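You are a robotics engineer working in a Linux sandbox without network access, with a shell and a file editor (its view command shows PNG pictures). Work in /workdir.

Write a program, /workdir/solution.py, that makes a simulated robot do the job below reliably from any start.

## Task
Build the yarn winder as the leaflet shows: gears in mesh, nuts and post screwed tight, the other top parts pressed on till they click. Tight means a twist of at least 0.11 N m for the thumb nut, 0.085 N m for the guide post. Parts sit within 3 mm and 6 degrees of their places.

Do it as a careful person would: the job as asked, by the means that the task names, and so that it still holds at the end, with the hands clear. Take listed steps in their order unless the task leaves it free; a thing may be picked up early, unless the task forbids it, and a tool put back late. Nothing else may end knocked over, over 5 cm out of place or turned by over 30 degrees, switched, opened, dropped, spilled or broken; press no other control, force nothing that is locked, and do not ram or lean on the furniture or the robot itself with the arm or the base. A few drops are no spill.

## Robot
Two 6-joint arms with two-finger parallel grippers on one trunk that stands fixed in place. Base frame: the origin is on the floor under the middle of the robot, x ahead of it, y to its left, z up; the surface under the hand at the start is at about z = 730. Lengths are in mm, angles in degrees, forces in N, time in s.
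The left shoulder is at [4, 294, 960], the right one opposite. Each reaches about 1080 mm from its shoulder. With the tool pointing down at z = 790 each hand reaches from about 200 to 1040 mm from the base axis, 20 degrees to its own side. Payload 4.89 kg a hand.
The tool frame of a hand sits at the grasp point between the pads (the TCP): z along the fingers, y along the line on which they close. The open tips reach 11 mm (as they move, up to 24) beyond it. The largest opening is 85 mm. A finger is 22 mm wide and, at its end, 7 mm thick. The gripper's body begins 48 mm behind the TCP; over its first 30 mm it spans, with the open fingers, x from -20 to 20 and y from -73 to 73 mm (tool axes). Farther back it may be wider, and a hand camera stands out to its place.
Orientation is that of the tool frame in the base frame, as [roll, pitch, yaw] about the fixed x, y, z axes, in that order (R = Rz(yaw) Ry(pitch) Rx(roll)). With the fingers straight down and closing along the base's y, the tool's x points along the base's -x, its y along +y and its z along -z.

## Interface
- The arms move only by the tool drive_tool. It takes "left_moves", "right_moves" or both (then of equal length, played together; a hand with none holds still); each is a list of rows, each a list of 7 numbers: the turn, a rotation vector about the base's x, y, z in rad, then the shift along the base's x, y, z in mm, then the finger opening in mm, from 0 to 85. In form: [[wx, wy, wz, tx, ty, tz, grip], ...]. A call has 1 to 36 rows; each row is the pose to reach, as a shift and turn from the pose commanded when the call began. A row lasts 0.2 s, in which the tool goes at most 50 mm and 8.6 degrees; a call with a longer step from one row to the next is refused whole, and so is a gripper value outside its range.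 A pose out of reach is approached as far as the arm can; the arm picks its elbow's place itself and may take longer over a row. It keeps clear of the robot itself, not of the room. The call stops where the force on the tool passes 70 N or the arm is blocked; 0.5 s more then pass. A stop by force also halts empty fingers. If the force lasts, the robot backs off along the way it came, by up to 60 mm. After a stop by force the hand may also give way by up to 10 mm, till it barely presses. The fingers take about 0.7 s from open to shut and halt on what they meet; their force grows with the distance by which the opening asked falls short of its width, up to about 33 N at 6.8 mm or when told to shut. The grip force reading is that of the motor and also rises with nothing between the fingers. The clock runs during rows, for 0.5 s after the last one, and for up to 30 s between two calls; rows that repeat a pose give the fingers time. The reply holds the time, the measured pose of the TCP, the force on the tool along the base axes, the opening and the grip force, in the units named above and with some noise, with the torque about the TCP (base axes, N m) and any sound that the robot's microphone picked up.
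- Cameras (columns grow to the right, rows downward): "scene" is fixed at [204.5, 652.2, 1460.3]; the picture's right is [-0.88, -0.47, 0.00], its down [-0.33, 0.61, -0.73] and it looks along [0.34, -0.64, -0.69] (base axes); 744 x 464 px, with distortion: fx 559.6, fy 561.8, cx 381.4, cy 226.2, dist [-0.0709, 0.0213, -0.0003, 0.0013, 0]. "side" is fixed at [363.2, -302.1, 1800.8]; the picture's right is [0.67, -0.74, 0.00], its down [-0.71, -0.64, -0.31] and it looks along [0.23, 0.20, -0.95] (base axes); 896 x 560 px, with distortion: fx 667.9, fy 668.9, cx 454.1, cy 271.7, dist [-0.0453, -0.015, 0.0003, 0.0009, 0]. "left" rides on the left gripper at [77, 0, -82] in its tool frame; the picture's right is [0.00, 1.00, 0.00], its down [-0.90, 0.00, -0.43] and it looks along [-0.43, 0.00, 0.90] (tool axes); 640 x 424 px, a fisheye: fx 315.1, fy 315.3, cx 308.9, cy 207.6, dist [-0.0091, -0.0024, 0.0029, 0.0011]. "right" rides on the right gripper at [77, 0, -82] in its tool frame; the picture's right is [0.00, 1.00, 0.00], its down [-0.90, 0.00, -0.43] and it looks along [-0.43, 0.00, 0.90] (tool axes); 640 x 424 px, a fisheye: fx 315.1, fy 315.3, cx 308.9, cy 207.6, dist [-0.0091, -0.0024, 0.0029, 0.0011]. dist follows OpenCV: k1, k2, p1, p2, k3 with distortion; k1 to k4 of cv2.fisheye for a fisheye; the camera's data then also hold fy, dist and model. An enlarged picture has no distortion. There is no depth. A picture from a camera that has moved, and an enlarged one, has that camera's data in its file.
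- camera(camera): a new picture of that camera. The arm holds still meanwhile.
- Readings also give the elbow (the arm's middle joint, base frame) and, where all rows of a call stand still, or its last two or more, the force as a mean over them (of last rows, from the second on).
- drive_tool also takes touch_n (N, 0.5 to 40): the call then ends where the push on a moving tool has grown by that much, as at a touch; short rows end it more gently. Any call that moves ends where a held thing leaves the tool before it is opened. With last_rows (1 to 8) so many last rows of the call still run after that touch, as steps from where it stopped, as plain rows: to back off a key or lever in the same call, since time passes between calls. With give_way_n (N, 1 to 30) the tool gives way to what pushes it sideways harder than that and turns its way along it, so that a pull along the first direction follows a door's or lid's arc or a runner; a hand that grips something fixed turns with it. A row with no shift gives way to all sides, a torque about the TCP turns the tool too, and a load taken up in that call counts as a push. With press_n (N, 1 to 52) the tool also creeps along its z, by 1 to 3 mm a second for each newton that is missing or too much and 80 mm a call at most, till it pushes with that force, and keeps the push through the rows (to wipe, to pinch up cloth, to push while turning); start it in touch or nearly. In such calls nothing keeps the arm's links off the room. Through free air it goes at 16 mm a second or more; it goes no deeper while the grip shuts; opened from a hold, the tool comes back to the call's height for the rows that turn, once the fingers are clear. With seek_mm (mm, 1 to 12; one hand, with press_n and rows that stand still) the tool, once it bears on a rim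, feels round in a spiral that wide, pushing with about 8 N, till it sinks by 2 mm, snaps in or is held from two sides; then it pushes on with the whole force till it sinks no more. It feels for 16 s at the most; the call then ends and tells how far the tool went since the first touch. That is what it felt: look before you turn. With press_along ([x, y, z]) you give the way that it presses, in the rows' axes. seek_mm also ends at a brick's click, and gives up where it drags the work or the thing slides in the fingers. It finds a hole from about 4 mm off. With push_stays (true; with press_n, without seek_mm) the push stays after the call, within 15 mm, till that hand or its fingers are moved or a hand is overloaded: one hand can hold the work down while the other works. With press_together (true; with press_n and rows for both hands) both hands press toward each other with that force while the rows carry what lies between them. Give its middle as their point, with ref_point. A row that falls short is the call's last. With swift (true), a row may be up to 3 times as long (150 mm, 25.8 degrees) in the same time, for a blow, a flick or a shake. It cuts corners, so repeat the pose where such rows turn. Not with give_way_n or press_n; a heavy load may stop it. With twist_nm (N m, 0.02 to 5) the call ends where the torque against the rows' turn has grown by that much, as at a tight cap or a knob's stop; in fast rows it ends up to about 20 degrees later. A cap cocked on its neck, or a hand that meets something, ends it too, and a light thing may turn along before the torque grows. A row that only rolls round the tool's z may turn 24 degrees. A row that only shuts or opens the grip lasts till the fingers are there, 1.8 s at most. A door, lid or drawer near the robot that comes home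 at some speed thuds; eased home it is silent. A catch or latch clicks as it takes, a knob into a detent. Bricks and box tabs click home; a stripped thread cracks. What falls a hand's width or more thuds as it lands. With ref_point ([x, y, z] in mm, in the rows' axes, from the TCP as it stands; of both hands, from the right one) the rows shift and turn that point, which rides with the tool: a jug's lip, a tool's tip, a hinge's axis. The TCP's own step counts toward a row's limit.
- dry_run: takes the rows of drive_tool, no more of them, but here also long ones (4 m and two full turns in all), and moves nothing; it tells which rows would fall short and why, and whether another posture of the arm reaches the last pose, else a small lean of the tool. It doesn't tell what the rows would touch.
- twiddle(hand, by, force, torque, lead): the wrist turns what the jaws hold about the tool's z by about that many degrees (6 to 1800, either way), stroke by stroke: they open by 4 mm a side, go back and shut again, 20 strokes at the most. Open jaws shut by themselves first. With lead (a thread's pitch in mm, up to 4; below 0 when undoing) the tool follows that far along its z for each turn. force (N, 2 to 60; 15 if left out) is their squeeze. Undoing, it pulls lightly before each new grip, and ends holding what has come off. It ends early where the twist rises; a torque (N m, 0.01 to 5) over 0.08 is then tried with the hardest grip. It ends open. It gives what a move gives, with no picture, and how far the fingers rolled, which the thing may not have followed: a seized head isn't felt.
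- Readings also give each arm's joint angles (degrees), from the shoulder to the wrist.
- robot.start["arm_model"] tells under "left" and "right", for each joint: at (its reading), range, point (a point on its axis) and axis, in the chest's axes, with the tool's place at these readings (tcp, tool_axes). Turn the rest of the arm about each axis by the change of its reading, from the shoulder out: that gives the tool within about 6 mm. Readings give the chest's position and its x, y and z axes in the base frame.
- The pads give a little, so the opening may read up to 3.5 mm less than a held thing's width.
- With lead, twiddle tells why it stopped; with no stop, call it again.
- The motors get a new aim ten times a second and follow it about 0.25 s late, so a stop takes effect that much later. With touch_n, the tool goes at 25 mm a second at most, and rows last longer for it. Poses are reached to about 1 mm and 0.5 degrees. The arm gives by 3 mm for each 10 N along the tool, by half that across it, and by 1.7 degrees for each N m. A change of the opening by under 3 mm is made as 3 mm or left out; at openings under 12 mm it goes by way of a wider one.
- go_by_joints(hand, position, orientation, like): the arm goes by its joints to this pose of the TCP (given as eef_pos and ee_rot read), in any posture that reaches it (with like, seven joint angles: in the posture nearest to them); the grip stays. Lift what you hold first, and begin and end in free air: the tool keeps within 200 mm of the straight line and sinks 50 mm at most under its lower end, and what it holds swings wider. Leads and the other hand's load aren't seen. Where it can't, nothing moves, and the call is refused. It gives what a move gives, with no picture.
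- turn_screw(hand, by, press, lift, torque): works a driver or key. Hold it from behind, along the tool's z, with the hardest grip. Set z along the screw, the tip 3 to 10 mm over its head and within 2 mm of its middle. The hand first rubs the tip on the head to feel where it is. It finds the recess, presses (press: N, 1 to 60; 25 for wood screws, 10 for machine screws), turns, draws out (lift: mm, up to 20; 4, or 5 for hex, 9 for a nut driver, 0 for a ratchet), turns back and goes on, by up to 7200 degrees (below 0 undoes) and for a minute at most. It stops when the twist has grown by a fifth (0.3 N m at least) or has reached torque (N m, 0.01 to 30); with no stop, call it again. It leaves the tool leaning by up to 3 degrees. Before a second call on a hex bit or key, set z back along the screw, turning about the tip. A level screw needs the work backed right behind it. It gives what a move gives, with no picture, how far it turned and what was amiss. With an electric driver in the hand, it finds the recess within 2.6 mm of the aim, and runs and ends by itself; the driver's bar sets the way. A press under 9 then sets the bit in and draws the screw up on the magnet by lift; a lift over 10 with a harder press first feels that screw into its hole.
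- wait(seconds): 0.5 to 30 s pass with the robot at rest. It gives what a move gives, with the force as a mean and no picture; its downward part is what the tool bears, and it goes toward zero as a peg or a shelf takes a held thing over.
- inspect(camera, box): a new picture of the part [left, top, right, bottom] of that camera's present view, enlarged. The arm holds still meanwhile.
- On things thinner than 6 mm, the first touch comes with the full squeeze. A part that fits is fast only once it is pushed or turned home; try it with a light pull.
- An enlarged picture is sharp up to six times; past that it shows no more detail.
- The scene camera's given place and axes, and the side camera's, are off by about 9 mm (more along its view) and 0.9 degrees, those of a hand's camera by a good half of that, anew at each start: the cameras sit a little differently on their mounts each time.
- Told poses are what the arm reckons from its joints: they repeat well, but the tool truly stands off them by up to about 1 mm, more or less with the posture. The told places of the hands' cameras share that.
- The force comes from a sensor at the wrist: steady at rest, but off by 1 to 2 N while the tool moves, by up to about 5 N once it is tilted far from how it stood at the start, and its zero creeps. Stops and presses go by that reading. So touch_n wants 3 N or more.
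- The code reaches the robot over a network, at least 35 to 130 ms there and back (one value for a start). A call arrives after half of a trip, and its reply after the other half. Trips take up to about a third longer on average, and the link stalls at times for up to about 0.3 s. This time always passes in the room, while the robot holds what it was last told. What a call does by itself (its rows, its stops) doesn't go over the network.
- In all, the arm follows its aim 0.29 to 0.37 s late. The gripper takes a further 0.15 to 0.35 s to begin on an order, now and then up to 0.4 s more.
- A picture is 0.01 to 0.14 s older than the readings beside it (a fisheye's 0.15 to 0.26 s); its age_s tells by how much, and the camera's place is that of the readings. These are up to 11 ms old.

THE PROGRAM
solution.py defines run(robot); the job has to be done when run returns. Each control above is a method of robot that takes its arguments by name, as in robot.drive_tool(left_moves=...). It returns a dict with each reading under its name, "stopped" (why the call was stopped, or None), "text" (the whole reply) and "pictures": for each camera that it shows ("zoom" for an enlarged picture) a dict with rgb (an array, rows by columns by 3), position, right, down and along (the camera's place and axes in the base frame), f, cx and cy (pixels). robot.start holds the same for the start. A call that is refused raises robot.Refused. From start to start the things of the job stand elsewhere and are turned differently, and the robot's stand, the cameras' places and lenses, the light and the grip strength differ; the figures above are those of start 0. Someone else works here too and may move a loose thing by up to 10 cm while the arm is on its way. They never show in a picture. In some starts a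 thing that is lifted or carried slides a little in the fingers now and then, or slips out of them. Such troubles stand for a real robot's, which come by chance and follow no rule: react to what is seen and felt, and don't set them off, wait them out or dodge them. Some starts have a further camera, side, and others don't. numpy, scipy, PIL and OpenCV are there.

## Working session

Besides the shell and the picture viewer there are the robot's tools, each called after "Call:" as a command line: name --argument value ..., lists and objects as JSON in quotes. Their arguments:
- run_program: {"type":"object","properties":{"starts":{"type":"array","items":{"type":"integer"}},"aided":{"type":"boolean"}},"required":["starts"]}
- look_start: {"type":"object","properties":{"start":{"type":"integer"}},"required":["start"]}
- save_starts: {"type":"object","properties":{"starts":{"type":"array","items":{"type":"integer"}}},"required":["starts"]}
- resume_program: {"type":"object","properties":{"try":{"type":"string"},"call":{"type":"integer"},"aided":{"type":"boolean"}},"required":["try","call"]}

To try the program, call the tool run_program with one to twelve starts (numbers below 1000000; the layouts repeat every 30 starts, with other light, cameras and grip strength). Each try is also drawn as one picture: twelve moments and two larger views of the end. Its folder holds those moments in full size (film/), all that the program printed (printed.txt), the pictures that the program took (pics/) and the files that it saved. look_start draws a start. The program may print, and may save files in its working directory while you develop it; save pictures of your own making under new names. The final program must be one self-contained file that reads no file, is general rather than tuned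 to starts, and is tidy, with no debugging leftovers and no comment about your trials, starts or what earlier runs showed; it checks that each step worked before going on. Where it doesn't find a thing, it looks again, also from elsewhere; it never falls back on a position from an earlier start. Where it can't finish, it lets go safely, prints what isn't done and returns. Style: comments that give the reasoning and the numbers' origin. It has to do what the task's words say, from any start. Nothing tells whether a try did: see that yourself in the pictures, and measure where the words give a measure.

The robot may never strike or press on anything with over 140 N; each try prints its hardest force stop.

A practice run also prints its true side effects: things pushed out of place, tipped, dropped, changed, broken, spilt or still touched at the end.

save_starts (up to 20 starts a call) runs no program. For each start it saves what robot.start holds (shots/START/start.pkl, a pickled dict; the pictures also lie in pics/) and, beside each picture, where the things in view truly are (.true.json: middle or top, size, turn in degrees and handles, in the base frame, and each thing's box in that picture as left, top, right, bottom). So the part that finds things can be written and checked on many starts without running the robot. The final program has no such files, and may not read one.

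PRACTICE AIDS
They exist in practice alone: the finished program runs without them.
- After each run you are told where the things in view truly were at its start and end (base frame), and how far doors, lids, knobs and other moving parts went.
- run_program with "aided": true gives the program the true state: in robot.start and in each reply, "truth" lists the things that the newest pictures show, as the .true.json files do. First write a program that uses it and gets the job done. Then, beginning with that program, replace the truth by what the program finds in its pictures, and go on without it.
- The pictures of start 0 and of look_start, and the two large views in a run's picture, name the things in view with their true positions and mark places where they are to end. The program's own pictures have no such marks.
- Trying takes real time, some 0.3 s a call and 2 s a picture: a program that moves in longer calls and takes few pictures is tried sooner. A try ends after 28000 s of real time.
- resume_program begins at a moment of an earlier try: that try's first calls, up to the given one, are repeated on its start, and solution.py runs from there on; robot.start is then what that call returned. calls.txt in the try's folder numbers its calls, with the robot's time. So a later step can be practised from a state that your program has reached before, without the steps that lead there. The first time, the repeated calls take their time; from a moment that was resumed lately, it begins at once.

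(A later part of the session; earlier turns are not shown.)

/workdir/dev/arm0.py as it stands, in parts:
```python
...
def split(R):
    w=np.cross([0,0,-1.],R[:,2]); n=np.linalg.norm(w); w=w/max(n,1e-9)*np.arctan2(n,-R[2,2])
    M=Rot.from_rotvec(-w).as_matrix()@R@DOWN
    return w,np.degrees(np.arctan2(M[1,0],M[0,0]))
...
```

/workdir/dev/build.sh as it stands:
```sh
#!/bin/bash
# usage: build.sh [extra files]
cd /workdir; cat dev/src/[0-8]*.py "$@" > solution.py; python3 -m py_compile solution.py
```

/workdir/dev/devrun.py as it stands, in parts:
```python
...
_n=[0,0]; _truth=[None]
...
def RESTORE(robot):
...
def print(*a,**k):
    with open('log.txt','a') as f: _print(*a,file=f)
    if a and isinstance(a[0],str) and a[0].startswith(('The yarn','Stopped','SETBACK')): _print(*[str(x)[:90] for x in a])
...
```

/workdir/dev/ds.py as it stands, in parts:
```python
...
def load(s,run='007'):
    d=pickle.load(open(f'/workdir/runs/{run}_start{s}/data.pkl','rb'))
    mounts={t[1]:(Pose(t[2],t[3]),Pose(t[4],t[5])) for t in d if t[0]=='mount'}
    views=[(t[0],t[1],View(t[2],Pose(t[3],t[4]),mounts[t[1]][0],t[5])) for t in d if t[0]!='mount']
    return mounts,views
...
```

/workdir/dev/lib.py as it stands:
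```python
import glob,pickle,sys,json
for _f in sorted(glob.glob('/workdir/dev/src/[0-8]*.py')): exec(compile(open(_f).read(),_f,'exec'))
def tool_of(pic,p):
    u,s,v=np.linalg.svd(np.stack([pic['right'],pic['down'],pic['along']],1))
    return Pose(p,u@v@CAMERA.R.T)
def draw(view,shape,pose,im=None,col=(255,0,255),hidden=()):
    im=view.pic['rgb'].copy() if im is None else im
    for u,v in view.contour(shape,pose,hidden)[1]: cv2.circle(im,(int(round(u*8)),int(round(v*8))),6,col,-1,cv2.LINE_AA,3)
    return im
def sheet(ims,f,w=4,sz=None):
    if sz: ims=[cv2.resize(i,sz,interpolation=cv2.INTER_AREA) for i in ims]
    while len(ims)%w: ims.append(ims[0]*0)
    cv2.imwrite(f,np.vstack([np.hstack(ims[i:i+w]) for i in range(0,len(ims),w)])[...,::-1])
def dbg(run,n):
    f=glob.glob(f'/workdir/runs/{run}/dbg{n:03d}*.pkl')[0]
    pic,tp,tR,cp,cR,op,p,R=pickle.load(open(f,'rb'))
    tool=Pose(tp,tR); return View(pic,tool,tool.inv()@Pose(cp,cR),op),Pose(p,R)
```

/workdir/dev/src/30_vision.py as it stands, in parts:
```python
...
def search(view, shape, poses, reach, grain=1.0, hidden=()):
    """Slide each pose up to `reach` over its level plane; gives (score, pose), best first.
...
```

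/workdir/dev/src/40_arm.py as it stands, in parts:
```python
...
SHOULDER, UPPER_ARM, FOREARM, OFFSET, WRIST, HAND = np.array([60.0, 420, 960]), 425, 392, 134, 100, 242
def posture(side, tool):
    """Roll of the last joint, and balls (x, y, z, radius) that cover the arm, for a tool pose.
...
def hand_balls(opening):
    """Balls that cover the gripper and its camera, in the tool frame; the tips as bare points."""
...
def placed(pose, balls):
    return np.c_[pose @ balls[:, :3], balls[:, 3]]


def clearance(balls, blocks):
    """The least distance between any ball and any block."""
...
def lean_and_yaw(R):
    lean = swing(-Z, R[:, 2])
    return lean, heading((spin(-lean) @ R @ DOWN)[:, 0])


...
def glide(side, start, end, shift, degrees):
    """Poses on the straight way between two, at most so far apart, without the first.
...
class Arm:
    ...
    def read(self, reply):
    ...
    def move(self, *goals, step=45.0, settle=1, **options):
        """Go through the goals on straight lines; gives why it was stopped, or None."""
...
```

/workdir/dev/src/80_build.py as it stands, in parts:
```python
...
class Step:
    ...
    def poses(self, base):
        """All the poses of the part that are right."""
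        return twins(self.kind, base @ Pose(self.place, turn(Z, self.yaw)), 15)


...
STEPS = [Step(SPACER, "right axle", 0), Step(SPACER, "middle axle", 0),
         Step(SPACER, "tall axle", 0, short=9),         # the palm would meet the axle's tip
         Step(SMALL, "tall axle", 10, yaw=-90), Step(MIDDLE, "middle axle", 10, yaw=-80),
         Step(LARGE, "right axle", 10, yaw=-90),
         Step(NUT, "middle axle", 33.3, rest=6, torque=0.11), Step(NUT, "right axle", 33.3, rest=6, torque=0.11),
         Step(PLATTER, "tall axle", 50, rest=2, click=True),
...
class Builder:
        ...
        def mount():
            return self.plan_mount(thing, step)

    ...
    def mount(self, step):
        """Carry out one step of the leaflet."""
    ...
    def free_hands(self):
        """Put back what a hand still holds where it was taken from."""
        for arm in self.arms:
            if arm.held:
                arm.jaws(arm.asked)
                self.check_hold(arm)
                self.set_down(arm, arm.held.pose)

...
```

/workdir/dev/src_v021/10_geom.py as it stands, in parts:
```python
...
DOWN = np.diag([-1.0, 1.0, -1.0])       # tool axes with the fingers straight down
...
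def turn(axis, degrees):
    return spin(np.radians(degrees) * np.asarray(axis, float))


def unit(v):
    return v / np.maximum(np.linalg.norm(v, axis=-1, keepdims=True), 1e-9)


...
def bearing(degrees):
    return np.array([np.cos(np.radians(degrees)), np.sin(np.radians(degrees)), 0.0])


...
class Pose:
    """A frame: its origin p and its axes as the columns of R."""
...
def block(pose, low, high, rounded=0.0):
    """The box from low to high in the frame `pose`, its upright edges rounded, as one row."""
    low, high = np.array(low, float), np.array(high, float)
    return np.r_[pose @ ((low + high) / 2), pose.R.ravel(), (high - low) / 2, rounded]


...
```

```bash
cd /workdir; for s in 37 38; do echo "--- $s"; grep -n -B6 -A4 -m1 "row 1 steps" runs/022_start$s/log.txt | cut -c1-200; done; echo "--- 34"; grep -n -B6 -A9 -m1 "SETBACK" runs/022_start34/log.txt | cut -c1-200; echo "--- 48"; head -30 runs/022_start48/log.txt | cut -c1-900
```

```text
--- 37
313-   same 0.58 slid 0.42 [ 2.1 -1.1 12.5] 0.13
314-hold crank handle 0.58 [-0.03 -0.59  0.03] [-0.  -0.4  0. ] 22.7 T:[0.8 0.8 0.5] tilt 86/86 yaw -68.0/-166 dbg 58
315-   same 0.54 slid 0.54 [ 0.1 -0.4 -0. ] 0.0
316-   same 0.54 slid 0.43 [-4.2 -0.2  4.6] 0.09
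317-hold crank handle 0.54 [ 0.09 -0.38 -0.  ] [-0.  0.  0.] 22.7 T:[-0.3 -0.5 -1. ] tilt 18/18 yaw -174.0/30 dbg 59
318-set down [-0.6 -0.1  2.6] True [0.2, -0.1, 0.4]
319:SETBACK drive_tool was refused: row 1 steps farther than a row can; nothing moved
320-SETBACK drive_tool was refused: row 1 steps farther than a row can; nothing moved
321-SETBACK drive_tool was refused: row 1 steps farther than a row can; nothing moved
322-SETBACK drive_tool was refused: row 1 steps farther than a row can; nothing moved
323-SETBACK drive_tool was refused: row 1 steps farther than a row can; nothing moved
--- 38
269-hold tension spool 0.54 [ 1.99  0.38 -0.91] [-0.   0.3 -0. ] 23.6 T:[-2.5 -0.5 -0.8] tilt 90/90 yaw 98.0/98 dbg 51
270-   same 0.48 slid 0.59 [-2.9  0.2  2.9] 0.06
271-   same 0.59 slid 0.31 [-4.1  0.3  4.8] 0.09
272-hold tension spool 0.59 [-2.87  0.18  2.93] [ 0.  -0.3 -0. ] 23.6 T:[-1.2 -0.3  1.1] tilt 1/1 yaw 119.0/40 dbg 52
273-set down [ 0.3 -0.5 -1.2] True [3.6, 0.4, 2.8]
274-plan mount left (330, 0, 0, False, False) 38 [705. 103. 750.]
275:SETBACK drive_tool was refused: row 1 steps farther than a row can; nothing moved
276-plan mount left (285, 0, 0, False, False) 38 [705. 103. 750.]
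277-SETBACK drive_tool was refused: row 1 steps farther than a row can; nothing moved
278-plan mount left (330, 0, 0, False, False) 38 [705. 103. 750.]
279-SETBACK drive_tool was refused: row 1 steps farther than a row can; nothing moved
--- 34
203-seen guide post on the front stud [-0.07 -0.3  -1.21] 0.0 0.52 T:[-0.1  0.1  2.6] tilt 0/0 yaw 35.0/-135
204-== checkpoint guide post on the front stud call 316 cpu 37
205-locate tension spool right [ 358.7 -369.4  741.1] 0.45 T:[ 0.3  0.4 -0.1] tilt 90/90 yaw -96.0/-7
206-plan stand left (180, 58, 0, False, False) 38 [ 455. -267.  730.]
207-locate tension spool left [ 359.4 -369.2  742.1] 0.55 T:[-0.4  0.2 -1.1] tilt 90/90 yaw -96.0/174
208-grip 14.7 24.0 0.1 [-28.4  82.8  82.5] [-0.1, -0.1, -0.7]
209:SETBACK the tension spool isn't what the jaws shut on
210-looked for tension spool [] [[358.0, -370.0, 742.0]]
211-locate tension spool right [ 358.7 -369.3  741.1] 0.45 T:[ 0.3  0.3 -0.1] tilt 90/90 yaw -96.0/-6
212-plan stand left (180, 58, 0, False, False) 38 [ 455. -267.  730.]
213-locate tension spool left [ 359.6 -369.2  742.1] 0.55 T:[-0.6  0.2 -1.1] tilt 90/90 yaw -96.0/174
214-grip 14.7 24.0 0.0 [-28.5  85.2  83.4] [0.6, 0.1, -0.7]
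215-SETBACK the tension spool isn't what the jaws shut on
216-looked for tension spool [] [[358.0, -370.0, 742.0]]
217-locate tension spool right [ 358.7 -369.4  741.1] 0.44 T:[ 0.3  0.4 -0.1] tilt 90/90 yaw -96.0/174
218-plan stand left (180, 58, 0, False, False) 38 [ 455. -267.  730.]
--- 48
cal left [-1.4 -4.4  5.3] [670.4 -96.9 750. ] -0.04 0.2 25
cal right [  4.3   5.5 -11.2] [670.4 -96.5 749.5] -0.08 0.19 23
stock [528.0, 396.0] ['guide post'] [('winding cone', [548.0, -11.0, 752.0], False), ('thumb nut', [802.0, -30.0, 737.0], True), ('platter', [772.0, 115.0, 738.0], True), ('spacer', [579.0, -331.0, 735.0], True), ('thumb nut', [848.0, 297.0, 737.0], True), ('spacer', [855.0, -396.0, 735.0], True), ('thumb nut', [797.0, 284.0, 737.0], True), ('spacer', [818.0, -224.0, 735.0], True), ('crank handle', [790.0, -297.0, 741.0], False), ('small gear', [770.0, -417.0, 755.0], True), ('tension spool', [736.0, -358.0, 742.0], False), ('guide eye', [584.0, 170.0, 748.0], True), ('middle gear', [596.0, -260.0, 741.0], True), ('large gear', [657.0, -519.0, 741.0], True)]
== checkpoint survey call 47 cpu 15
plan mount right (15, 0, 0, False, False) 36 [ 670. -155.  750.]
locate spacer right [ 819.8 -221.4  734.6] 0.62 T:[ 0.2 -0.6  0.4] tilt 0/0 yaw 11.0/0
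grip 21.3 22 38.3 [-0.1  0.1 -0.1] [-0.3, -0.1, 0.5]
   same 0.85 slid 0.85 [0.8 0.7 0. ] 0.01
   same 0.85 slid 0.33 [-2.3  0.5  6. ] 0.09
hold spacer 0.85 [0.81 0.69 0.04] [-0.   0.2 -0. ] 21.3 T:[-0.1 -1.1 -0.1] tilt 0/0 yaw 11.0/-0 dbg 1
   same 0.79 slid 0.57 [ 0.   0.7 -0. ] 0.0
   same 0.79 slid 0.26 [-2.4  0.3  6. ] 0.09
hold spacer 0.79 [-0.13  0.67  0.1 ] [ 0.  -0.2 -0. ] 21.3 T:[ 0.5 -0.4 -0.4] tilt 0/0 yaw 71.0/60 dbg 2
put on spacer on the right axle right [-0.18  0.45  0.07] stopped in row 15 (right hand): the force on the tool changed by as much as was asked; the commanded pose now lies on the row's line, as far along as the tool got [-0.2, 0.5, 1.1]
== checkpoint put call 59 cpu 15
seen spacer on the right axle [-0.07  0.23  0.03] 0.0 0.24 T:[-0.1  0.   0.4] tilt 0/0 yaw 71.0/60
== checkpoint spacer on the right axle call 62 cpu 16
SETBACK the spacer can't be taken where it lies
looked for spacer ['guide post'] [[855.0, -396.0, 735.0], [670.0, -155.0, 755.0], [577.0, -332.0, 735.0]]
SETBACK the spacer can't be taken where it lies
looked for spacer ['guide post'] [[855.0, -396.0, 735.0], [670.0, -155.0, 755.0], [577.0, -330.0, 735.0]]
SETBACK the spacer can't be taken where it lies
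looked for spacer ['guide post'] [[855.0, -396.0, 735.0], [670.0, -155.0, 755.0], [578.0, -331.0, 735.0]]
SETBACK the spacer can't be taken where it lies
struck middle gear 0.14 T:[-0.4  0.5 -0. ] tilt 0/0 yaw 178.0/7
looked for spacer ['middle gear', 'guide post'] [[855.0, -396.0, 735.0], [670.0, -155.0, 755.0], [578.0, -330.0, 735.0]]
SETBACK the spacer can't be taken where it lies
looked for spacer ['middle gear', 'guide post'] [[855.0, -396.0, 735.0], [670.0, -155.0, 755.0], [578.0, -331.0, 735.0]]
SETBACK the spacer can't be taken where it lies
looked for spacer ['middle gear', 'guide post'] [[855.0, -396.0, 735.0], [670.0, -155.0, 755.0], [578.0, -332.0, 735.0]]
```

```bash
cd /workdir && sed -n 316,332p runs/022_start34/calls.txt | cut -c1-260; echo; tail -n 32 runs/022_start37/calls.txt | head -14| cut -c1-260; cat dev/resume.sh; cat dev/r2.py; ls runs/022_start34 | grep ck | tr '\n' ' '; ls runs/022_start37 | grep ck | tr '\n' ' '; ls runs/022_start38 | grep ck | tr '\n' ' '
```

```text
316 1035.1 s inspect
317 1038.3 s drive_tool
318 1040.1 s drive_tool
319 1040.2 s inspect
320 1042.6 s drive_tool
321 1044.9 s drive_tool
322 1049.3 s drive_tool
323 1049.4 s inspect
324 1050.7 s drive_tool
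325 1051.6 s drive_tool
326 1053.4 s drive_tool
327 1054.9 s drive_tool
328 1055.8 s drive_tool
329 1058.2 s drive_tool
330 1059.3 s drive_tool
331 1063.9 s drive_tool
332 1065.4 s drive_tool

479 1294.8 s drive_tool
480 1296.5 s drive_tool
481 1296.6 s inspect
482 1298.2 s drive_tool
483 1300.8 s drive_tool
484 1304.7 s drive_tool
485 1304.8 s inspect
486 1306.1 s drive_tool
487 1308.2 s drive_tool
488 1310.5 s drive_tool
489 1311.6 s drive_tool
490 1311.7 s inspect
491 1316.6 s drive_tool
492 1318.3 s drive_tool
#!/bin/bash
# usage: resume.sh RUN CALL script  : embeds the checkpoint
cd /workdir
python3 - "$@" <<'EOP'
import sys,base64
d=open(f"/workdir/runs/{sys.argv[1]}/ck{sys.argv[2]}.pkl","rb").read()
open("/tmp/ck.py","w").write(f"import base64,io\nCK=base64.b64decode({base64.b64encode(d)!r})\nCALL={sys.argv[2]}\n")
EOP
dev/build.sh dev/devrun.py /tmp/ck.py "$3"
def run(robot): GO_ON(RESTORE(robot))
ck104.pkl ck107.pkl ck122.pkl ck125.pkl ck140.pkl ck143.pkl ck158.pkl ck161.pkl ck177.pkl ck185.pkl ck200.pkl ck208.pkl ck223.pkl ck237.pkl ck252.pkl ck260.pkl ck310.pkl ck316.pkl ck47.pkl ck59.pkl ck62.pkl ck74.pkl ck77.pkl ck105.pkl ck108.pkl ck123.pkl ck126.pkl ck141.pkl ck144.pkl ck159.pkl ck162.pkl ck177.pkl ck185.pkl ck200.pkl ck210.pkl ck225.pkl ck240.pkl ck255.pkl ck263.pkl ck298.pkl ck304.pkl ck333.pkl ck339.pkl ck391.pkl ck397.pkl ck431.pkl ck437.pkl ck47.pkl ck60.pkl ck63.pkl ck75.pkl ck78.pkl ck106.pkl ck109.pkl ck125.pkl ck128.pkl ck160.pkl ck163.pkl ck178.pkl ck181.pkl ck196.pkl ck204.pkl ck221.pkl ck229.pkl ck244.pkl ck258.pkl ck273.pkl ck281.pkl ck314.pkl ck320.pkl ck368.pkl ck47.pkl ck59.pkl ck62.pkl ck75.pkl ck78.pkl 
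```

```bash
cd /workdir && cat >> dev/devrun.py <<'EOF'
_drive=Arm.drive
def drive(self,poses,**o):
    before=self.tool
    try: r=_drive(self,poses,**o)
    except Setback as e:
        print("REFUSED",self.name,before.p.round(),poses[0].p.round(),round(np.degrees(np.linalg.norm(Rotation.from_matrix(poses[0].R@before.R.T).as_rotvec())),1),len(poses)); raise
    d=np.linalg.norm(self.tool.p-poses[-1].p); a=np.degrees(np.linalg.norm(Rotation.from_matrix(poses[-1].R@self.tool.R.T).as_rotvec()))
    if not r['stopped'] and 'press_n' not in o and (d>4 or a>2):
        print("SHORT",_n[1],self.name,round(d),round(a,1),'from',before.p.round(),'at',self.tool.p.round(),'to',poses[-1].p.round(),'lean',np.degrees(lean_and_yaw(poses[-1].R)[0]).round(),'yaw',round(lean_and_yaw(poses[-1].R)[1]),r[self.name+'_joint angles'],r[self.name+'_elbow'],'|',r['text'][:400].split('clock')[0])
    return r
Arm.drive=drive
EOF
cat > dev/r3.py <<'EOF'
def run(robot):
    b=RESTORE(robot)
    step=STEPS[sum(t.mounted for t in b.bench.things)]
    for k in range(N):
        try:
            b.free_hands(); b.mount(step); break
        except Setback as e: print("SETBACK",e)
EOF
echo "N=1" > /tmp/n.py; cat /tmp/n.py dev/r3.py > /tmp/r3.py; dev/resume.sh 022_start34 316 /tmp/r3.py
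```

```text
(no output)
```

Call:
resume_program --try "022_start34" --call 316 --aided true

```text
start 34: the program ran to its end; ended at 1056 s after 14 calls; force stops 0; side effects: none; picture: runs/023_start34/film.png
truly, at the start (base frame, mm): gear spacer middle [749.0, -564.0, 735.0], turned -153.0 degrees; gear spacer middle [573.0, -449.0, 735.0], turned -159.0 degrees; gear spacer middle [730.0, -222.0, 735.0], turned 68.0 degrees; large gear middle [431.0, -222.0, 745.0], turned -99.0 degrees; middle gear middle [668.0, -444.0, 741.0], turned 32.0 degrees; small gear middle [821.0, -481.0, 755.0], turned -73.0 degrees; thumb nut middle [808.0, 140.0, 736.0], turned -80.0 degrees; thumb nut middle [746.0, -80.0, 736.0], turned -6.0 degrees; thumb nut middle [679.0, 45.0, 736.0], turned 51.0 degrees; crank handle middle [743.0, -340.0, 741.0], turned 86.0 degrees; yarn platter middle [501.0, -58.0, 738.0], turned 109.0 degrees; winding cone middle [878.0, 226.0, 752.0], turned -70.0 degrees; tension spool middle [359.0, -369.0, 741.0], turned -96.0 degrees; guide post middle [751.0, 59.0, 740.0], turned -141.0 degrees; guide eye middle [481.0, 293.0, 738.0], turned -108.0 degrees; yarn winder leaflet middle [914.0, -120.0, 863.0], turned -90.0 degrees
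truly, at the end (base frame, mm): gear spacer middle [620.0, -86.0, 755.0], turned -99.0 degrees; gear spacer middle [620.0, -132.0, 755.0], turned -130.0 degrees; gear spacer middle [620.0, -205.0, 755.0], turned 83.0 degrees; large gear middle [620.0, -205.0, 775.0], turned -90.0 degrees; middle gear middle [620.0, -132.0, 771.0], turned 80.0 degrees; small gear middle [620.0, -86.0, 785.0], turned -60.0 degrees; thumb nut middle [620.0, -87.0, 824.0], turned -75.0 degrees; thumb nut middle [620.0, -132.0, 790.0], turned 33.0 degrees; thumb nut middle [620.0, -205.0, 789.0], turned 36.0 degrees; crank handle middle [743.0, -340.0, 741.0], turned 86.0 degrees; yarn platter middle [620.0, -86.0, 808.0], turned 108.0 degrees; winding cone middle [878.0, 226.0, 752.0], turned -70.0 degrees; tension spool middle [359.0, -369.0, 741.0], turned -96.0 degrees; guide post middle [590.0, 2.0, 791.0], turned 35.0 degrees; guide eye middle [481.0, 293.0, 738.0], turned -108.0 degrees
SETBACK the tension spool isn't what the jaws shut on
```

```bash
cd /workdir && cut -c1-600 runs/023_start34/log.txt; python3 - <<'EOF'
import pickle
d=pickle.load(open('/workdir/shots/4/start.pkl','rb'))
m=d['arm_model']
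print(m['left'])
print(d['chest position'] if 'chest position' in d else d.keys())
EOF
```

```text
locate tension spool right [ 358.8 -369.4  741.1] 0.44 T:[ 0.2  0.4 -0.1] tilt 90/90 yaw -96.0/-6
plan stand left (180, 58, 0, False, False) 38 [ 455. -267.  730.]
SHORT 324 left 85 3.2 from [ 380.  400. 1080.] at [ 322. -284.  840.] to [ 316. -364.  813.] lean [ -4. -32.   0.] yaw -6 [67.1, 43.1, 0.0, 85.4, 143.5, 114.8, 57.7] [165.9, 149.9, 1269.9] | 
locate tension spool left [ 359.7 -369.4  742.2] 0.55 T:[-0.7  0.4 -1.2] tilt 90/90 yaw -96.0/174
SHORT 326 left 101 3.2 from [ 322. -284.  840.] at [ 322. -284.  840.] to [ 335. -366.  783.] lean [ -4. -32.   0.] yaw -6 [67.1, 43.0, 0.0, 85.5, 143.6, 114.8, 57.7] [166.0, 150.1, 1270.9] | 
SHORT 327 left 121 3.2 from [ 322. -284.  840.] at [ 322. -284.  840.] to [ 351. -368.  758.] lean [ -4. -32.   0.] yaw -6 [67.1, 43.0, 0.0, 85.5, 143.6, 114.8, 57.7] [166.0, 150.1, 1270.9] | 
grip 14.7 24.0 0.0 [-28.7  83.9  83. ] [0.2, -0.1, -0.7]
SHORT 330 left 85 3.2 from [ 322. -284.  840.] at [ 322. -284.  840.] to [ 317. -364.  813.] lean [ -4. -32.   0.] yaw -6 [67.1, 43.0, 0.0, 85.5, 143.6, 114.8, 57.7] [166.0, 150.1, 1270.9] | 
SETBACK the tension spool isn't what the jaws shut on
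{'at': [30.64, 9.44, 0.0, 84.81, 94.23, 89.98, 30.67], 'range': [[-170.0, 170.0], [-95.0, 112.0], [0.0, 0.0], [2.0, 164.0], [-66.0, 273.0], [-170.0, 170.0], [-175.0, 175.0]], 'point': [[60.0, 420.0, 0.0], [-10.3, 301.3, 0.0], [-10.3, 301.3, 0.0], [116.4, 378.5, 419.3], [452.7, 179.3, 390.3], [388.0, 70.0, 390.3], [474.0, 19.0, 290.2]], 'axis': [[0.0, 0.0, -1.0], [0.5096, 0.8604, 0.0], [0.0, 0.0, 0.0], [0.5096, 0.8604, 0.0], [-0.5096, -0.8604, 0.0], [0.8604, -0.5096, -0.0002], [0.0003, 0.0002, 1.0]], 'slides': [False, False, False, False, False, False, False], 'tcp': [474.0, 19.0, 148.2], 'tool_axes': [[-1.0, -0.0005, 0.0003], [-0.0005, 1.0, -0.0002], [-0.0003, -0.0002, -1.0]]}
[-0.1, -0.0, 960.0]
```

```bash
cd /workdir && ls runs/022_start37 | grep ck | sort -V | tail -2; cat > /tmp/r4.py <<'EOF'
def run(robot):
    b=RESTORE(robot)
    step=STEPS[sum(t.mounted for t in b.bench.things)]
    for k in range(3):
        try:
            b.free_hands(); b.mount(step); step=STEPS[sum(t.mounted for t in b.bench.things)]
        except Setback as e: print("SETBACK",e)
    a=b.arms[0]
    for rows in ([[0,0,0,-300,-300,-100,85]],[[0,0,0,10,0,0,85]],[[0,0,0,-100*k,-100*k,-30*k,85] for k in range(1,6)]):
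        r=robot.dry_run(left_moves=rows); print({k:v for k,v in r.items()})
EOF
grep checkpoint runs/022_start37/log.txt | tail -2;  grep checkpoint runs/022_start38/log.txt | tail -2; dev/resume.sh 022_start38 368 /tmp/r4.py
```

```text
ck431.pkl
ck437.pkl
== checkpoint put call 431 cpu 50
== checkpoint winding cone on the tall axle call 437 cpu 50
== checkpoint guide post on the front stud call 320 cpu 40
== checkpoint put call 368 cpu 45
```

```bash
cd /workdir && dev/resume.sh 022_start37 437 /tmp/r4.py && sed -i 's/b.mount(step); step=STEPS\[sum(t.mounted for t in b.bench.things)\]/b.mount(step); break/' solution.py
```

```text
(no output)
```

Call:
resume_program --try "022_start37" --call 437 --aided true

```text
start 37: the program ran to its end; ended at 1355 s after 83 calls; force stops 0; side effects: none; picture: runs/024_start37/film.png
truly, at the start (base frame, mm): gear spacer middle [570.0, -319.0, 735.0], turned 38.0 degrees; gear spacer middle [527.0, -182.0, 735.0], turned 154.0 degrees; gear spacer middle [549.0, -475.0, 735.0], turned -138.0 degrees; large gear middle [736.0, -220.0, 745.0], turned 165.0 degrees; middle gear middle [422.0, -480.0, 741.0], turned -1.0 degrees; small gear middle [743.0, -394.0, 755.0], turned -44.0 degrees; thumb nut middle [690.0, 205.0, 736.0], turned -15.0 degrees; thumb nut middle [374.0, 57.0, 736.0], turned -129.0 degrees; thumb nut middle [491.0, 0.0, 736.0], turned 133.0 degrees; crank handle middle [398.0, -329.0, 741.0], turned 71.0 degrees; yarn platter middle [682.0, 117.0, 738.0], turned 15.0 degrees; winding cone middle [424.0, 236.0, 752.0], turned -169.0 degrees; tension spool middle [870.0, -418.0, 741.0], turned -86.0 degrees; guide post middle [466.0, 109.0, 740.0], turned -41.0 degrees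; guide eye middle [768.0, -17.0, 738.0], turned 73.0 degrees
truly, at the end (base frame, mm): gear spacer middle [620.0, -133.0, 755.0], turned 37.0 degrees; gear spacer middle [620.0, -205.0, 755.0], turned 110.0 degrees; large gear middle [620.0, -205.0, 775.0], turned -89.0 degrees; middle gear middle [620.0, -132.0, 771.0], turned 59.0 degrees; small gear middle [620.0, -86.0, 785.0], turned -29.0 degrees; thumb nut middle [620.0, -87.0, 824.0], turned -8.0 degrees; thumb nut middle [620.0, -205.0, 790.0], turned -158.0 degrees; thumb nut middle [620.0, -132.0, 790.0], turned 136.0 degrees; crank handle middle [621.0, -236.0, 797.0], turned -68.0 degrees; yarn platter middle [620.0, -86.0, 808.0], turned 15.0 degrees; winding cone middle [620.0, -87.0, 850.0], turned 14.0 degrees; tension spool middle [655.0, 2.0, 765.0], turned -76.0 degrees; guide post middle [590.0, 2.0, 791.0], turned 34.0 degrees; guide eye middle [590.0, 2.0, 838.0], turned -92.0 degrees; yarn winder leaflet middle [914.0, -120.0, 863.0], turned -90.0 degrees; braiding bobbin middle [555.0, 367.0, 748.0], turned -90.0 degrees
```

```bash
cd /workdir && grep -v "same\|^hold" runs/024_start37/log.txt | cut -c1-900; grep -B12 -m1 "row 1 steps" runs/022_start37/log.txt | grep -v "same\|^hold" | cut -c1-200
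```

```text
crank -90.2 [ -0.  -89.1  20. ] T:[1.4 0.3 0.7] tilt 0/0 yaw -90.0/-90
locate crank handle right [ 397.4 -329.8  740.2] 0.6 T:[0.6 0.8 0.8] tilt 86/86 yaw 71.0/-109
plan shift right (180, 90, 0, False, False) 37 [ 481. -222.  738.]
locate crank handle right [ 397.  -330.   740.3] 0.62 T:[1.  1.  0.7] tilt 86/86 yaw 71.0/-109
grip 22.4 23.2 37.5 [-0.7  0.2  0.3] [-1.3, -1.0, 0.9]
set down [-0.3  0.3 -0.5] True [-0.3, -0.3, 1.3]
locate crank handle right [ 454.  -226.4  740.2] 0.6 T:[1.  0.4 0.8] tilt 86/86 yaw -55.0/-169
plan stand left (180, 58, 0, False, False) 37 [ 454. -186.  730.]
locate crank handle left [ 454.2 -226.3  741.1] 0.6 T:[ 0.8  0.3 -0.1] tilt 86/86 yaw -55.0/-169
grip 22.7 23.2 37.6 [-0.4  0.3  0.4] [-0.4, 0.5, -0.1]
SHORT 472 left 6 21.4 from [ 439. -201.  793.] at [ 439. -196.  794.] to [ 440. -192.  798.] lean [ 20. -55.   0.] yaw -160 [63.2, 53.3, 0.0, 85.9, 149.5, 143.7, -81.4] [207.0, 113.0, 1214.0] | 
SHORT 474 left 5 21.5 from [ 439. -196.  794.] at [ 439. -196.  794.] to [ 440. -192.  792.] lean [ 20. -55.   0.] yaw -160 [63.2, 53.3, 0.0, 85.9, 149.5, 143.7, -81.4] [207.0, 113.0, 1214.0] | 
SHORT 475 left 27 21.5 from [ 439. -196.  794.] at [ 439. -196.  794.] to [ 440. -192.  768.] lean [ 20. -55.   0.] yaw -160 [63.2, 53.3, 0.0, 85.9, 149.5, 143.7, -81.4] [207.0, 113.0, 1214.0] | 
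set down [-0.5 -4.2 16.2] False [0.0, 0.7, -0.3]
SHORT 477 left 50 0.0 from [ 439. -196.  794.] at [ 439. -196.  794.] to [ 401. -210.  823.] lean [ 18. -51.   0.] yaw -140 [63.2, 53.3, 0.0, 85.7, 148.8, 143.7, -81.4] [207.0, 113.0, 1214.0] | 
locate crank handle right [ 449.8 -191.1  740.3] 0.61 T:[1.2 0.1 0.7] tilt 85/86 yaw -155.0/115
plan stand right (180, 58, 0, False, False) 37 [ 454. -186.  729.]
locate crank handle right [ 450.3 -190.9  740.2] 0.57 T:[ 0.7 -0.1  0.8] tilt 85/86 yaw -155.0/115
grip 23.2 23.2 36.9 [-0.6 -0.4  0.2] [-0.4, 0.5, -1.5]
set down [-0.4  0.   0.4] True [-0.7, 0.2, 5.0]
locate crank handle right [ 453.8 -187.   756.2] 0.54 T:[1.2 0.  0.8] tilt 0/0 yaw -133.0/0
plan mount right (15, 0, 0, False, False) 37 [ 619. -236.  769.]
locate crank handle right [ 454.5 -186.9  756.2] 0.5 T:[ 0.5 -0.1  0.8] tilt 0/0 yaw -133.0/0
grip 22.7 23.2 36.8 [0.1 0.5 0.1] [-0.6, -0.6, 1.2]
put on crank handle on the crank pin right [-0.9   0.02  0.66] stopped in row 9 (right hand): the force on the tool changed by as much as was asked; the commanded pose now lies on the row's line, as far along as the tool got [-0.8, -1.2, 2.8]
== checkpoint put call 510 cpu 8
press 14 [ 620.  -236.1  821.7] None [-1.3, -0.7, 14.6]
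   [ 512 heard snap ]
press 19 [ 620.4 -236.4  820.4] None [-1.9, -1.3, 19.2]
SHORT 513 right 5 0.2 from [ 620. -236.  820.] at [ 620. -236.  821.] to [ 620. -236.  826.] lean [-0. -1.  0.] yaw 80 [5.1, 27.1, 0.0, 107.8, 135.5, 90.2, -75.1] [252.2, -396.0, 1337.9] | 
wound -2.4 None [0.3, -2.5, 7.8]
seen crank handle on the crank pin [0.02 0.08 2.25] -0.0 0.22 T:[ 1.3  1.8 -1.5] tilt 0/0 yaw -68.0/105
{'stopped': None, 'text': 'every row is in reach', 'every row is in reach': '', 'truth': [{'name': 'gear spacer', 'centre': [620.0, -133.0, 755.0], 'size': [22.0, 21.0, 10.0], 'yaw': 37.0, 'tilt': 0, 'foot_top_z': [750.0, 760.0]}, {'name': 'gear spacer', 'centre': [620.0, -205.0, 755.0], 'size': [22.0, 21.0, 10.0], 'yaw': 110.0, 'tilt': 0, 'foot_top_z': [750.0, 760.0]}, {'name': 'gear spacer', 'centre': [620.0, -87.0, 755.0], 'size': [22.0, 21.0, 10.0], 'yaw': -79.0, 'tilt': 0, 'foot_top_z': [750.0, 760.0]}, {'name': 'large gear', 'centre': [620.0, -205.0, 775.0], 'size': [95.0, 95.0, 30.0], 'yaw': -89.0, 'tilt': 0, 'foot_top_z': [760.0, 790.0]}, {'name': 'middle gear', 'centre': [620.0, -132.0, 771.0], 'size': [59.0, 58.0, 22.0], 'yaw': 59.0, 'tilt': 0, 'foot_top_z': [760.0, 782.0]}, {'name': 'small gear', 'centre': [620.0, -86.0, 785.0], 'size': [41.0, 41.0, 50.0], 'yaw': -29.0, 'tilt'
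{'stopped': None, 'text': 'every row is in reach', 'every row is in reach': '', 'truth': [{'name': 'gear spacer', 'centre': [620.0, -133.0, 755.0], 'size': [22.0, 21.0, 10.0], 'yaw': 37.0, 'tilt': 0, 'foot_top_z': [750.0, 760.0]}, {'name': 'gear spacer', 'centre': [620.0, -205.0, 755.0], 'size': [22.0, 21.0, 10.0], 'yaw': 110.0, 'tilt': 0, 'foot_top_z': [750.0, 760.0]}, {'name': 'gear spacer', 'centre': [620.0, -87.0, 755.0], 'size': [22.0, 21.0, 10.0], 'yaw': -79.0, 'tilt': 0, 'foot_top_z': [750.0, 760.0]}, {'name': 'large gear', 'centre': [620.0, -205.0, 775.0], 'size': [95.0, 95.0, 30.0], 'yaw': -89.0, 'tilt': 0, 'foot_top_z': [760.0, 790.0]}, {'name': 'middle gear', 'centre': [620.0, -132.0, 771.0], 'size': [59.0, 58.0, 22.0], 'yaw': 59.0, 'tilt': 0, 'foot_top_z': [760.0, 782.0]}, {'name': 'small gear', 'centre': [620.0, -86.0, 785.0], 'size': [41.0, 41.0, 50.0], 'yaw': -29.0, 'tilt'
{'stopped': None, 'text': "left hand would fall short: row 4, 5 (row 4: the arm would meet the robot's body; short by 59.0 mm and 0.0 degrees; no clear posture reaches the last pose from here; it does with the tool turned by [0.0, 30.0, 0.0] degrees about the base axes)", 'left hand would fall short': "row 4, 5 (row 4: the arm would meet the robot's body; short by 59.0 mm and 0.0 degrees; no clear posture reaches the last pose from here; it does with the tool turned by [0.0, 30.0, 0.0] degrees about the base axes)", 'truth': [{'name': 'gear spacer', 'centre': [620.0, -133.0, 755.0], 'size': [22.0, 21.0, 10.0], 'yaw': 37.0, 'tilt': 0, 'foot_top_z': [750.0, 760.0]}, {'name': 'gear spacer', 'centre': [620.0, -205.0, 755.0], 'size': [22.0, 21.0, 10.0], 'yaw': 110.0, 'tilt': 0, 'foot_top_z': [750.0, 760.0]}, {'name': 'gear spacer', 'centre': [620.0, -87.0, 755.0], 'size': [22.0, 21.0, 10.0],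 
set down [-0.5 -0.2 -0.5] True [-1.0, -1.3, 2.0]
locate crank handle right [ 454.2 -186.5  740.2] 0.6 T:[0.8 0.5 0.8] tilt 86/86 yaw -68.0/-166
plan stand left (180, 58, 0, False, False) 37 [ 454. -186.  730.]
locate crank handle left [ 454.3 -187.   741.1] 0.59 T:[ 0.7  1.  -0.1] tilt 86/86 yaw -68.0/-166
grip 22.7 23.2 37.5 [-0.   0.3  0. ] [0.0, 1.0, -0.5]
set down [-0.6 -0.1  2.6] True [0.2, -0.1, 0.4]
SETBACK drive_tool was refused: row 1 steps farther than a row can; nothing moved
```

```bash
cd /workdir && ls runs/022_start34/film | head -20; python3 -c "
import cv2,numpy as np
a=cv2.imread('start0/pics/000_side.png'); b=cv2.imread('start0/pics/000_scene.png')
b=cv2.resize(b,(896,560)); cv2.imwrite('/tmp/o.png',np.hstack([a,b])[:, :, :])
"
```

```text
00_0s.png
01_37s.png
02_62s.png
03_110s.png
04_143s.png
05_197s.png
06_248s.png
07_469s.png
08_667s.png
09_1064s.png
10_1246s.png
11_1386s.png
```

View /workdir/runs/023_start34/film.png

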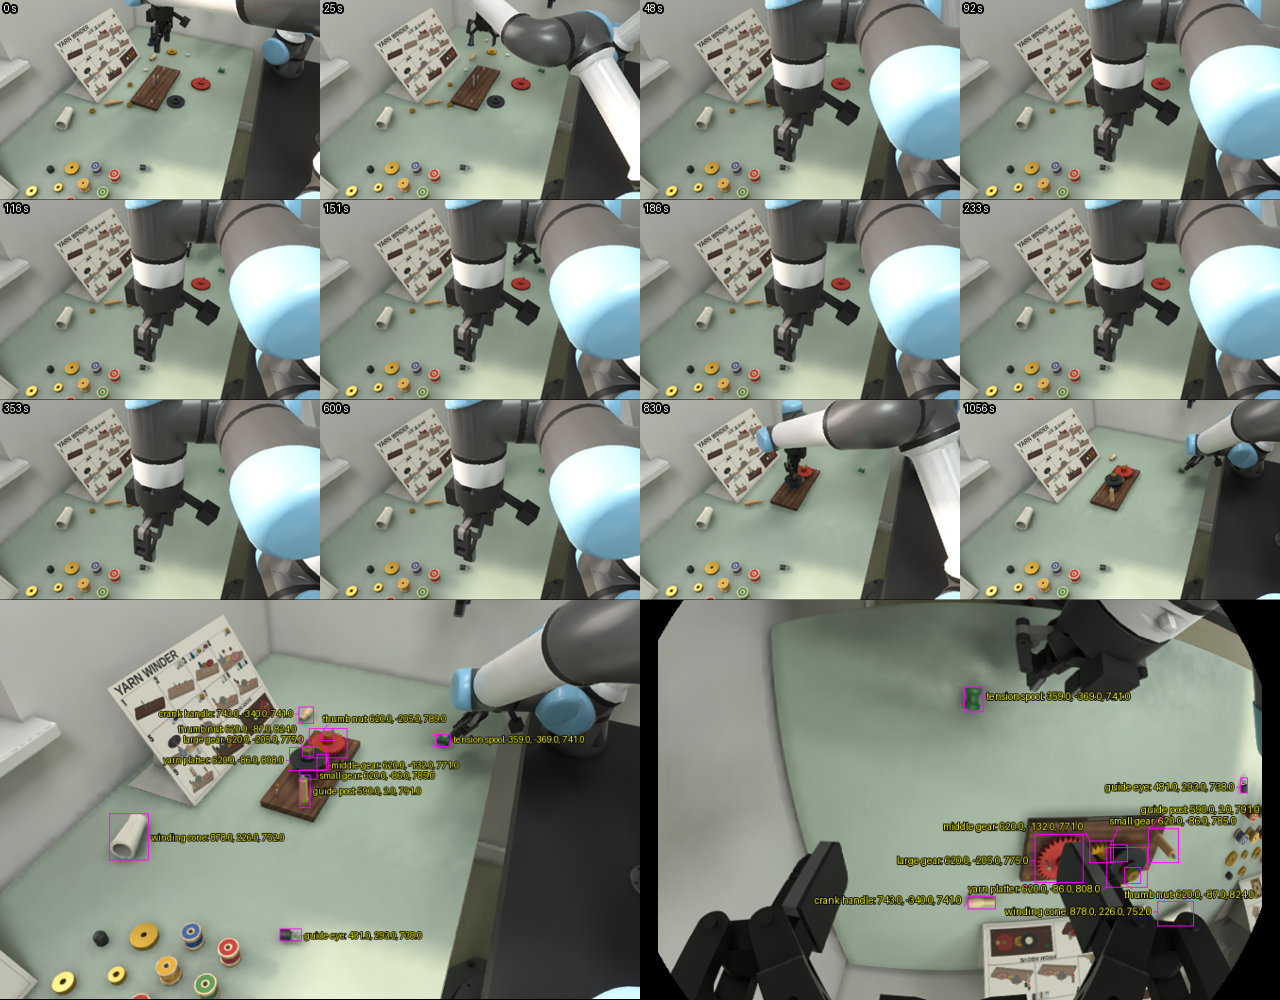

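```bash
cd /workdir && cat > dev/probe.py <<'EOF'
import re
def run(robot):
    b=Builder(robot)
    for a in b.arms: a.move(a.park)
    rng=np.random.default_rng(SEED); out=[]
    for a in b.arms:
        for home in ([480,0,900],[450,-250,900],[450,250,900]):
            home=Pose(home,DOWN)
            a.move(home)
            n=0
            while n<N:
                p=np.array([rng.uniform(260,560),rng.uniform(-600,600),rng.uniform(740,860) if rng.random()<0.7 else rng.uniform(860,1100)])
                d=rng.uniform(0,360); l=rng.choice([0,15,32,45,58,58])
                goal=Pose(p,turn(bearing(d),l)@turn(Z,rng.uniform(-180,180))@DOWN)
                if not posture(a.side,goal): continue
                ps=glide(a.side,a.tool,goal,15,5)
                if len(ps)>36: ps=[ps[i] for i in np.linspace(0,len(ps)-1,36).round().astype(int)]
                if not all(posture(a.side,q) for q in ps): continue
                rows=[[*Rotation.from_matrix(q.R@a.tool.R.T).as_rotvec(),*(q.p-a.tool.p),85] for q in ps]
                if max(np.linalg.norm(r[:3]) for r in rows)>3.0: continue
                try: t=robot.dry_run(**{a.name+'_moves':np.round(rows,5).tolist()})['text']
                except robot.Refused as e: t='REF '+str(e)
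                out.append((a.side,[(q.p,q.R) for q in ps],t)); n+=1
            a.move(a.park)
    pickle.dump(out,open('probe.pkl','wb'))
EOF
echo "SEED=0;N=350" > /tmp/n.py; dev/build.sh dev/devrun.py /tmp/n.py dev/probe.py
```

```text
(no output)
```

Call:
run_program --starts '[4]' --aided true

```text
start 4: the program ran to its end; ended at 328 s after 2114 calls; force stops 0; side effects: none; picture: runs/025_start4/film.png
truly, at the start (base frame, mm): gear spacer middle [749.0, -564.0, 735.0], turned -153.0 degrees; gear spacer middle [574.0, -449.0, 735.0], turned -159.0 degrees; gear spacer middle [730.0, -222.0, 735.0], turned 68.0 degrees; large gear middle [431.0, -222.0, 745.0], turned -99.0 degrees; middle gear middle [668.0, -444.0, 741.0], turned 32.0 degrees; small gear middle [821.0, -481.0, 755.0], turned -72.0 degrees; thumb nut middle [808.0, 140.0, 736.0], turned -80.0 degrees; thumb nut middle [746.0, -80.0, 736.0], turned -6.0 degrees; thumb nut middle [679.0, 45.0, 736.0], turned 51.0 degrees; crank handle middle [743.0, -340.0, 741.0], turned 86.0 degrees; yarn platter middle [501.0, -58.0, 738.0], turned 109.0 degrees; winding cone middle [878.0, 226.0, 752.0], turned -70.0 degrees; tension spool middle [359.0, -369.0, 741.0], turned -96.0 degrees; guide post middle [751.0, 59.0, 740.0], turned -141.0 degrees; guide eye middle [481.0, 294.0, 738.0], turned -108.0 degrees
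truly, at the end (base frame, mm): gear spacer middle [749.0, -564.0, 735.0], turned -153.0 degrees; gear spacer middle [574.0, -449.0, 735.0], turned -159.0 degrees; gear spacer middle [730.0, -222.0, 735.0], turned 68.0 degrees; large gear middle [431.0, -222.0, 745.0], turned -99.0 degrees; middle gear middle [668.0, -444.0, 741.0], turned 32.0 degrees; small gear middle [821.0, -481.0, 755.0], turned -72.0 degrees; thumb nut middle [808.0, 140.0, 736.0], turned -80.0 degrees; thumb nut middle [746.0, -80.0, 736.0], turned -6.0 degrees; thumb nut middle [679.0, 45.0, 736.0], turned 51.0 degrees; crank handle middle [743.0, -340.0, 741.0], turned 86.0 degrees; yarn platter middle [501.0, -58.0, 738.0], turned 109.0 degrees; winding cone middle [878.0, 226.0, 752.0], turned -70.0 degrees; tension spool middle [359.0, -369.0, 741.0], turned -96.0 degrees; guide post middle [751.0, 59.0, 740.0], turned -141.0 degrees; guide eye middle [481.0, 294.0, 738.0], turned -108.0 degrees; braiding bobbin middle [555.0, 433.0, 748.0], turned -90.0 degrees
```

```bash
cd /workdir && cat > dev/probe_an.py <<'EOF'
exec(open('/workdir/dev/lib.py').read())
import re
D=[]
for f in glob.glob('/workdir/runs/*/probe.pkl'): D+=pickle.load(open(f,'rb'))
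good=[];bad=[]
cnt=collections.Counter()
for side,ps,t in D:
    m=re.search(r'\(row (\d+): ([^;]*);',t)
    if not m:
        cnt[t[:40]]+=1
        if t.startswith('every'): good+=[(side,Pose(*q)) for q in ps[::-1][::3]]
        continue
    k=int(m.group(1)); cnt[m.group(2)]+=1
    good+=[(side,Pose(*q)) for q in ps[:k-1][::-1][::3]]
    bad.append((side,Pose(*ps[k-1]),m.group(2),Pose(*ps[max(k-2,0)])))
if __name__=='__main__':
    print(cnt,len(good))
EOF
python3 dev/probe_an.py; cat runs/025_start4/log.txt 2>/dev/null | head -5 | cut -c1-300
```

```text
Counter({'every row is in reach': 1920, 'the arm would meet the other arm': 152, "the arm would meet the robot's body": 28}) 19297
```

```bash
cd /workdir && cat > /tmp/a.py <<'EOF'
__name__='x'
exec(open('/workdir/dev/probe_an.py').read())
HB=hand_balls(85); HB=HB[HB[:,3]>0]
def mine(side,p): return np.vstack([posture(side,p)[1],placed(p,HB)])
def other(side):
    s=-side; park=Pose([380,400*s,1080],DOWN); pb=posture(s,park)[1]
    o=SHOULDER*[1,s,1]; el=pb[-1,:3]; out=unit((el-o)*[1,1,0]); ac=np.array([-out[1],out[0],0])
    return dict(links=pb,hand=placed(park,HB),base=np.c_[np.linspace(o-160*Z,o+15*Z,5),np.full(5,62)],
       sh=np.c_[np.linspace(o,o-s*150*ac,4),np.full(4,62)],upper=np.c_[np.linspace(o-s*138*ac,el-s*138*ac,10),np.full(10,55)]),o,el,ac
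O={s:other(s)[0] for s in(1,-1)}
print(other(1)[1:])
def gaps(side,p):
    m=mine(side,p); r={}
    for k,b in O[side].items():
        d=np.linalg.norm(m[:,None,:3]-b[None,:,:3],axis=-1)-m[:,None,3]-b[None,:,3]
        i,j=np.unravel_index(d.argmin(),d.shape); r[k]=(d.min(),i,j)
    return r
G=[gaps(*g) for g in good[::2]]
for k in O[1]: print(k,'good min',np.percentile([g[k][0] for g in G],[0,0.1,0.5,1,2]).round())
rows=[]
for side,p,why,_ in bad:
    if 'other' in why:
        g=gaps(side,p); k=min(g,key=lambda k:g[k][0]); rows.append((k,round(g[k][0]),g[k][1],g[k][2]))
for k in O[1]:
    r=[x for x in rows if x[0]==k]
    if r: print(k,len(r),np.percentile([x[1] for x in r],[0,10,50,90,100]),collections.Counter(x[2] for x in r).most_common(4),collections.Counter(x[3] for x in r).most_common(3))
print('body')
def bodyd(side,p,top,front):
    m=mine(side,p); return clearance(m,[block(Pose([0,0,0]),[-500,-700,0],[front,700,top])])
for top,front in itertools.product((780,800,830),(150,180,210)):
    print(top,front,np.percentile([bodyd(s,p,top,front) for s,p,w,_ in bad if 'body' in w],[0,10,50,90,100]).round(),np.percentile([bodyd(s,p,top,front) for s,p in good[::3]],[0,0.1,0.5]).round())
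for s,p,w,_ in bad:
    if 'body' in w:
        m=mine(s,p); i=(m[:,0]-m[:,3]+np.maximum(m[:,2]-m[:,3]-800,0)).argmin(); print(s,i,m[i].round(),end='; ')
EOF
python3 /tmp/a.py
```

```text
(array([  60., -420.,  960.]), array([-127.03453651, -347.72465105, 1334.7257078 ]), array([-0.36045137, -0.932778  ,  0.        ]))
links good min [ -2.  33.  77.  93. 106.]
hand good min [-45. -13.   1.  13.  31.]
base good min [ 53.  96. 131. 156. 184.]
sh good min [ 71. 104. 142. 161. 189.]
upper good min [160. 207. 251. 279. 311.]
links 2 [-8.  -7.8 -7.  -6.2 -6. ] [(np.int64(2), 2)] [(np.int64(6), 2)]
hand 103 [-41.  -14.8  -5.   29.  131. ] [(np.int64(2), 62), (np.int64(3), 20), (np.int64(4), 6), (np.int64(1), 5)] [(np.int64(22), 22), (np.int64(4), 16), (np.int64(23), 9)]
base 44 [ 66.   83.3 112.  150.7 160. ] [(np.int64(2), 31), (np.int64(63), 9), (np.int64(1), 2), (np.int64(3), 1)] [(np.int64(4), 31), (np.int64(3), 6), (np.int64(1), 5)]
sh 3 [ 96.  102.  126.  143.6 148. ] [(np.int64(2), 3)] [(np.int64(0), 3)]
body
780 150 [  0.   4.  13. 243. 363.] [11. 30. 63.]
780 180 [-28. -16.  10. 222. 351.] [-15.  20.  44.]
780 210 [-36. -31.   7. 203. 342.] [-23.  -0.  23.]
800 150 [-20. -12.  -1. 230. 345.] [ 2. 15. 51.]
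800 180 [-28. -22. -10. 208. 333.] [-20.   3.  30.]
800 210 [-49. -46. -11. 188. 323.] [-41. -13.  13.]
830 150 [-50. -42. -22. 211. 318.] [-28. -12.  35.]
830 180 [-50. -46. -32. 189. 305.] [-28. -19.  14.]
830 210 [-58. -54. -40. 166. 294.] [-50. -27.  -6.]
1 6 [162. 121. 841.  43.]; 1 6 [207. 255. 787.  43.]; 1 6 [315. 283. 961.  43.]; 1 21 [ 141.  365. 1374.   70.]; 1 6 [176.  55. 826.  43.]; 1 6 [ 78.  80. 833.  43.]; 1 6 [ 97.   9. 823.  43.]; 1 6 [142. 199. 833.  43.]; 1 6 [199.  33. 804.  43.]; 1 61 [546. 423. 857.  27.]; 1 6 [182. 154. 827.  43.]; 1 6 [ 37.  30. 855.  43.]; -1 6 [ 122. -215.  832.   43.]; -1 63 [ 253. -274.  924.   23.]; -1 6 [139.  28. 834.  43.]; -1 6 [185. 145. 839.  43.]; -1 6 [133.  40. 837.  43.]; -1 6 [ 149. -179.  834.   43.]; -1 6 [ 132. -116.  836.   43.]; -1 6 [124.  94. 842.  43.]; -1 7 [ 94.  15. 922.  46.]; -1 6 [280. 298. 917.  43.]; -1 6 [ 136. -129.  828.   43.]; -1 63 [175. 146. 802.  23.]; -1 6 [ 150. -135.  840.   43.]; -1 6 [ 120. -135.  824.   43.]; -1 21 [ 1.000e+00 -4.350e+02  1.381e+03  7.000e+01]; -1 6 [198. 204. 811.  43.]; 
```

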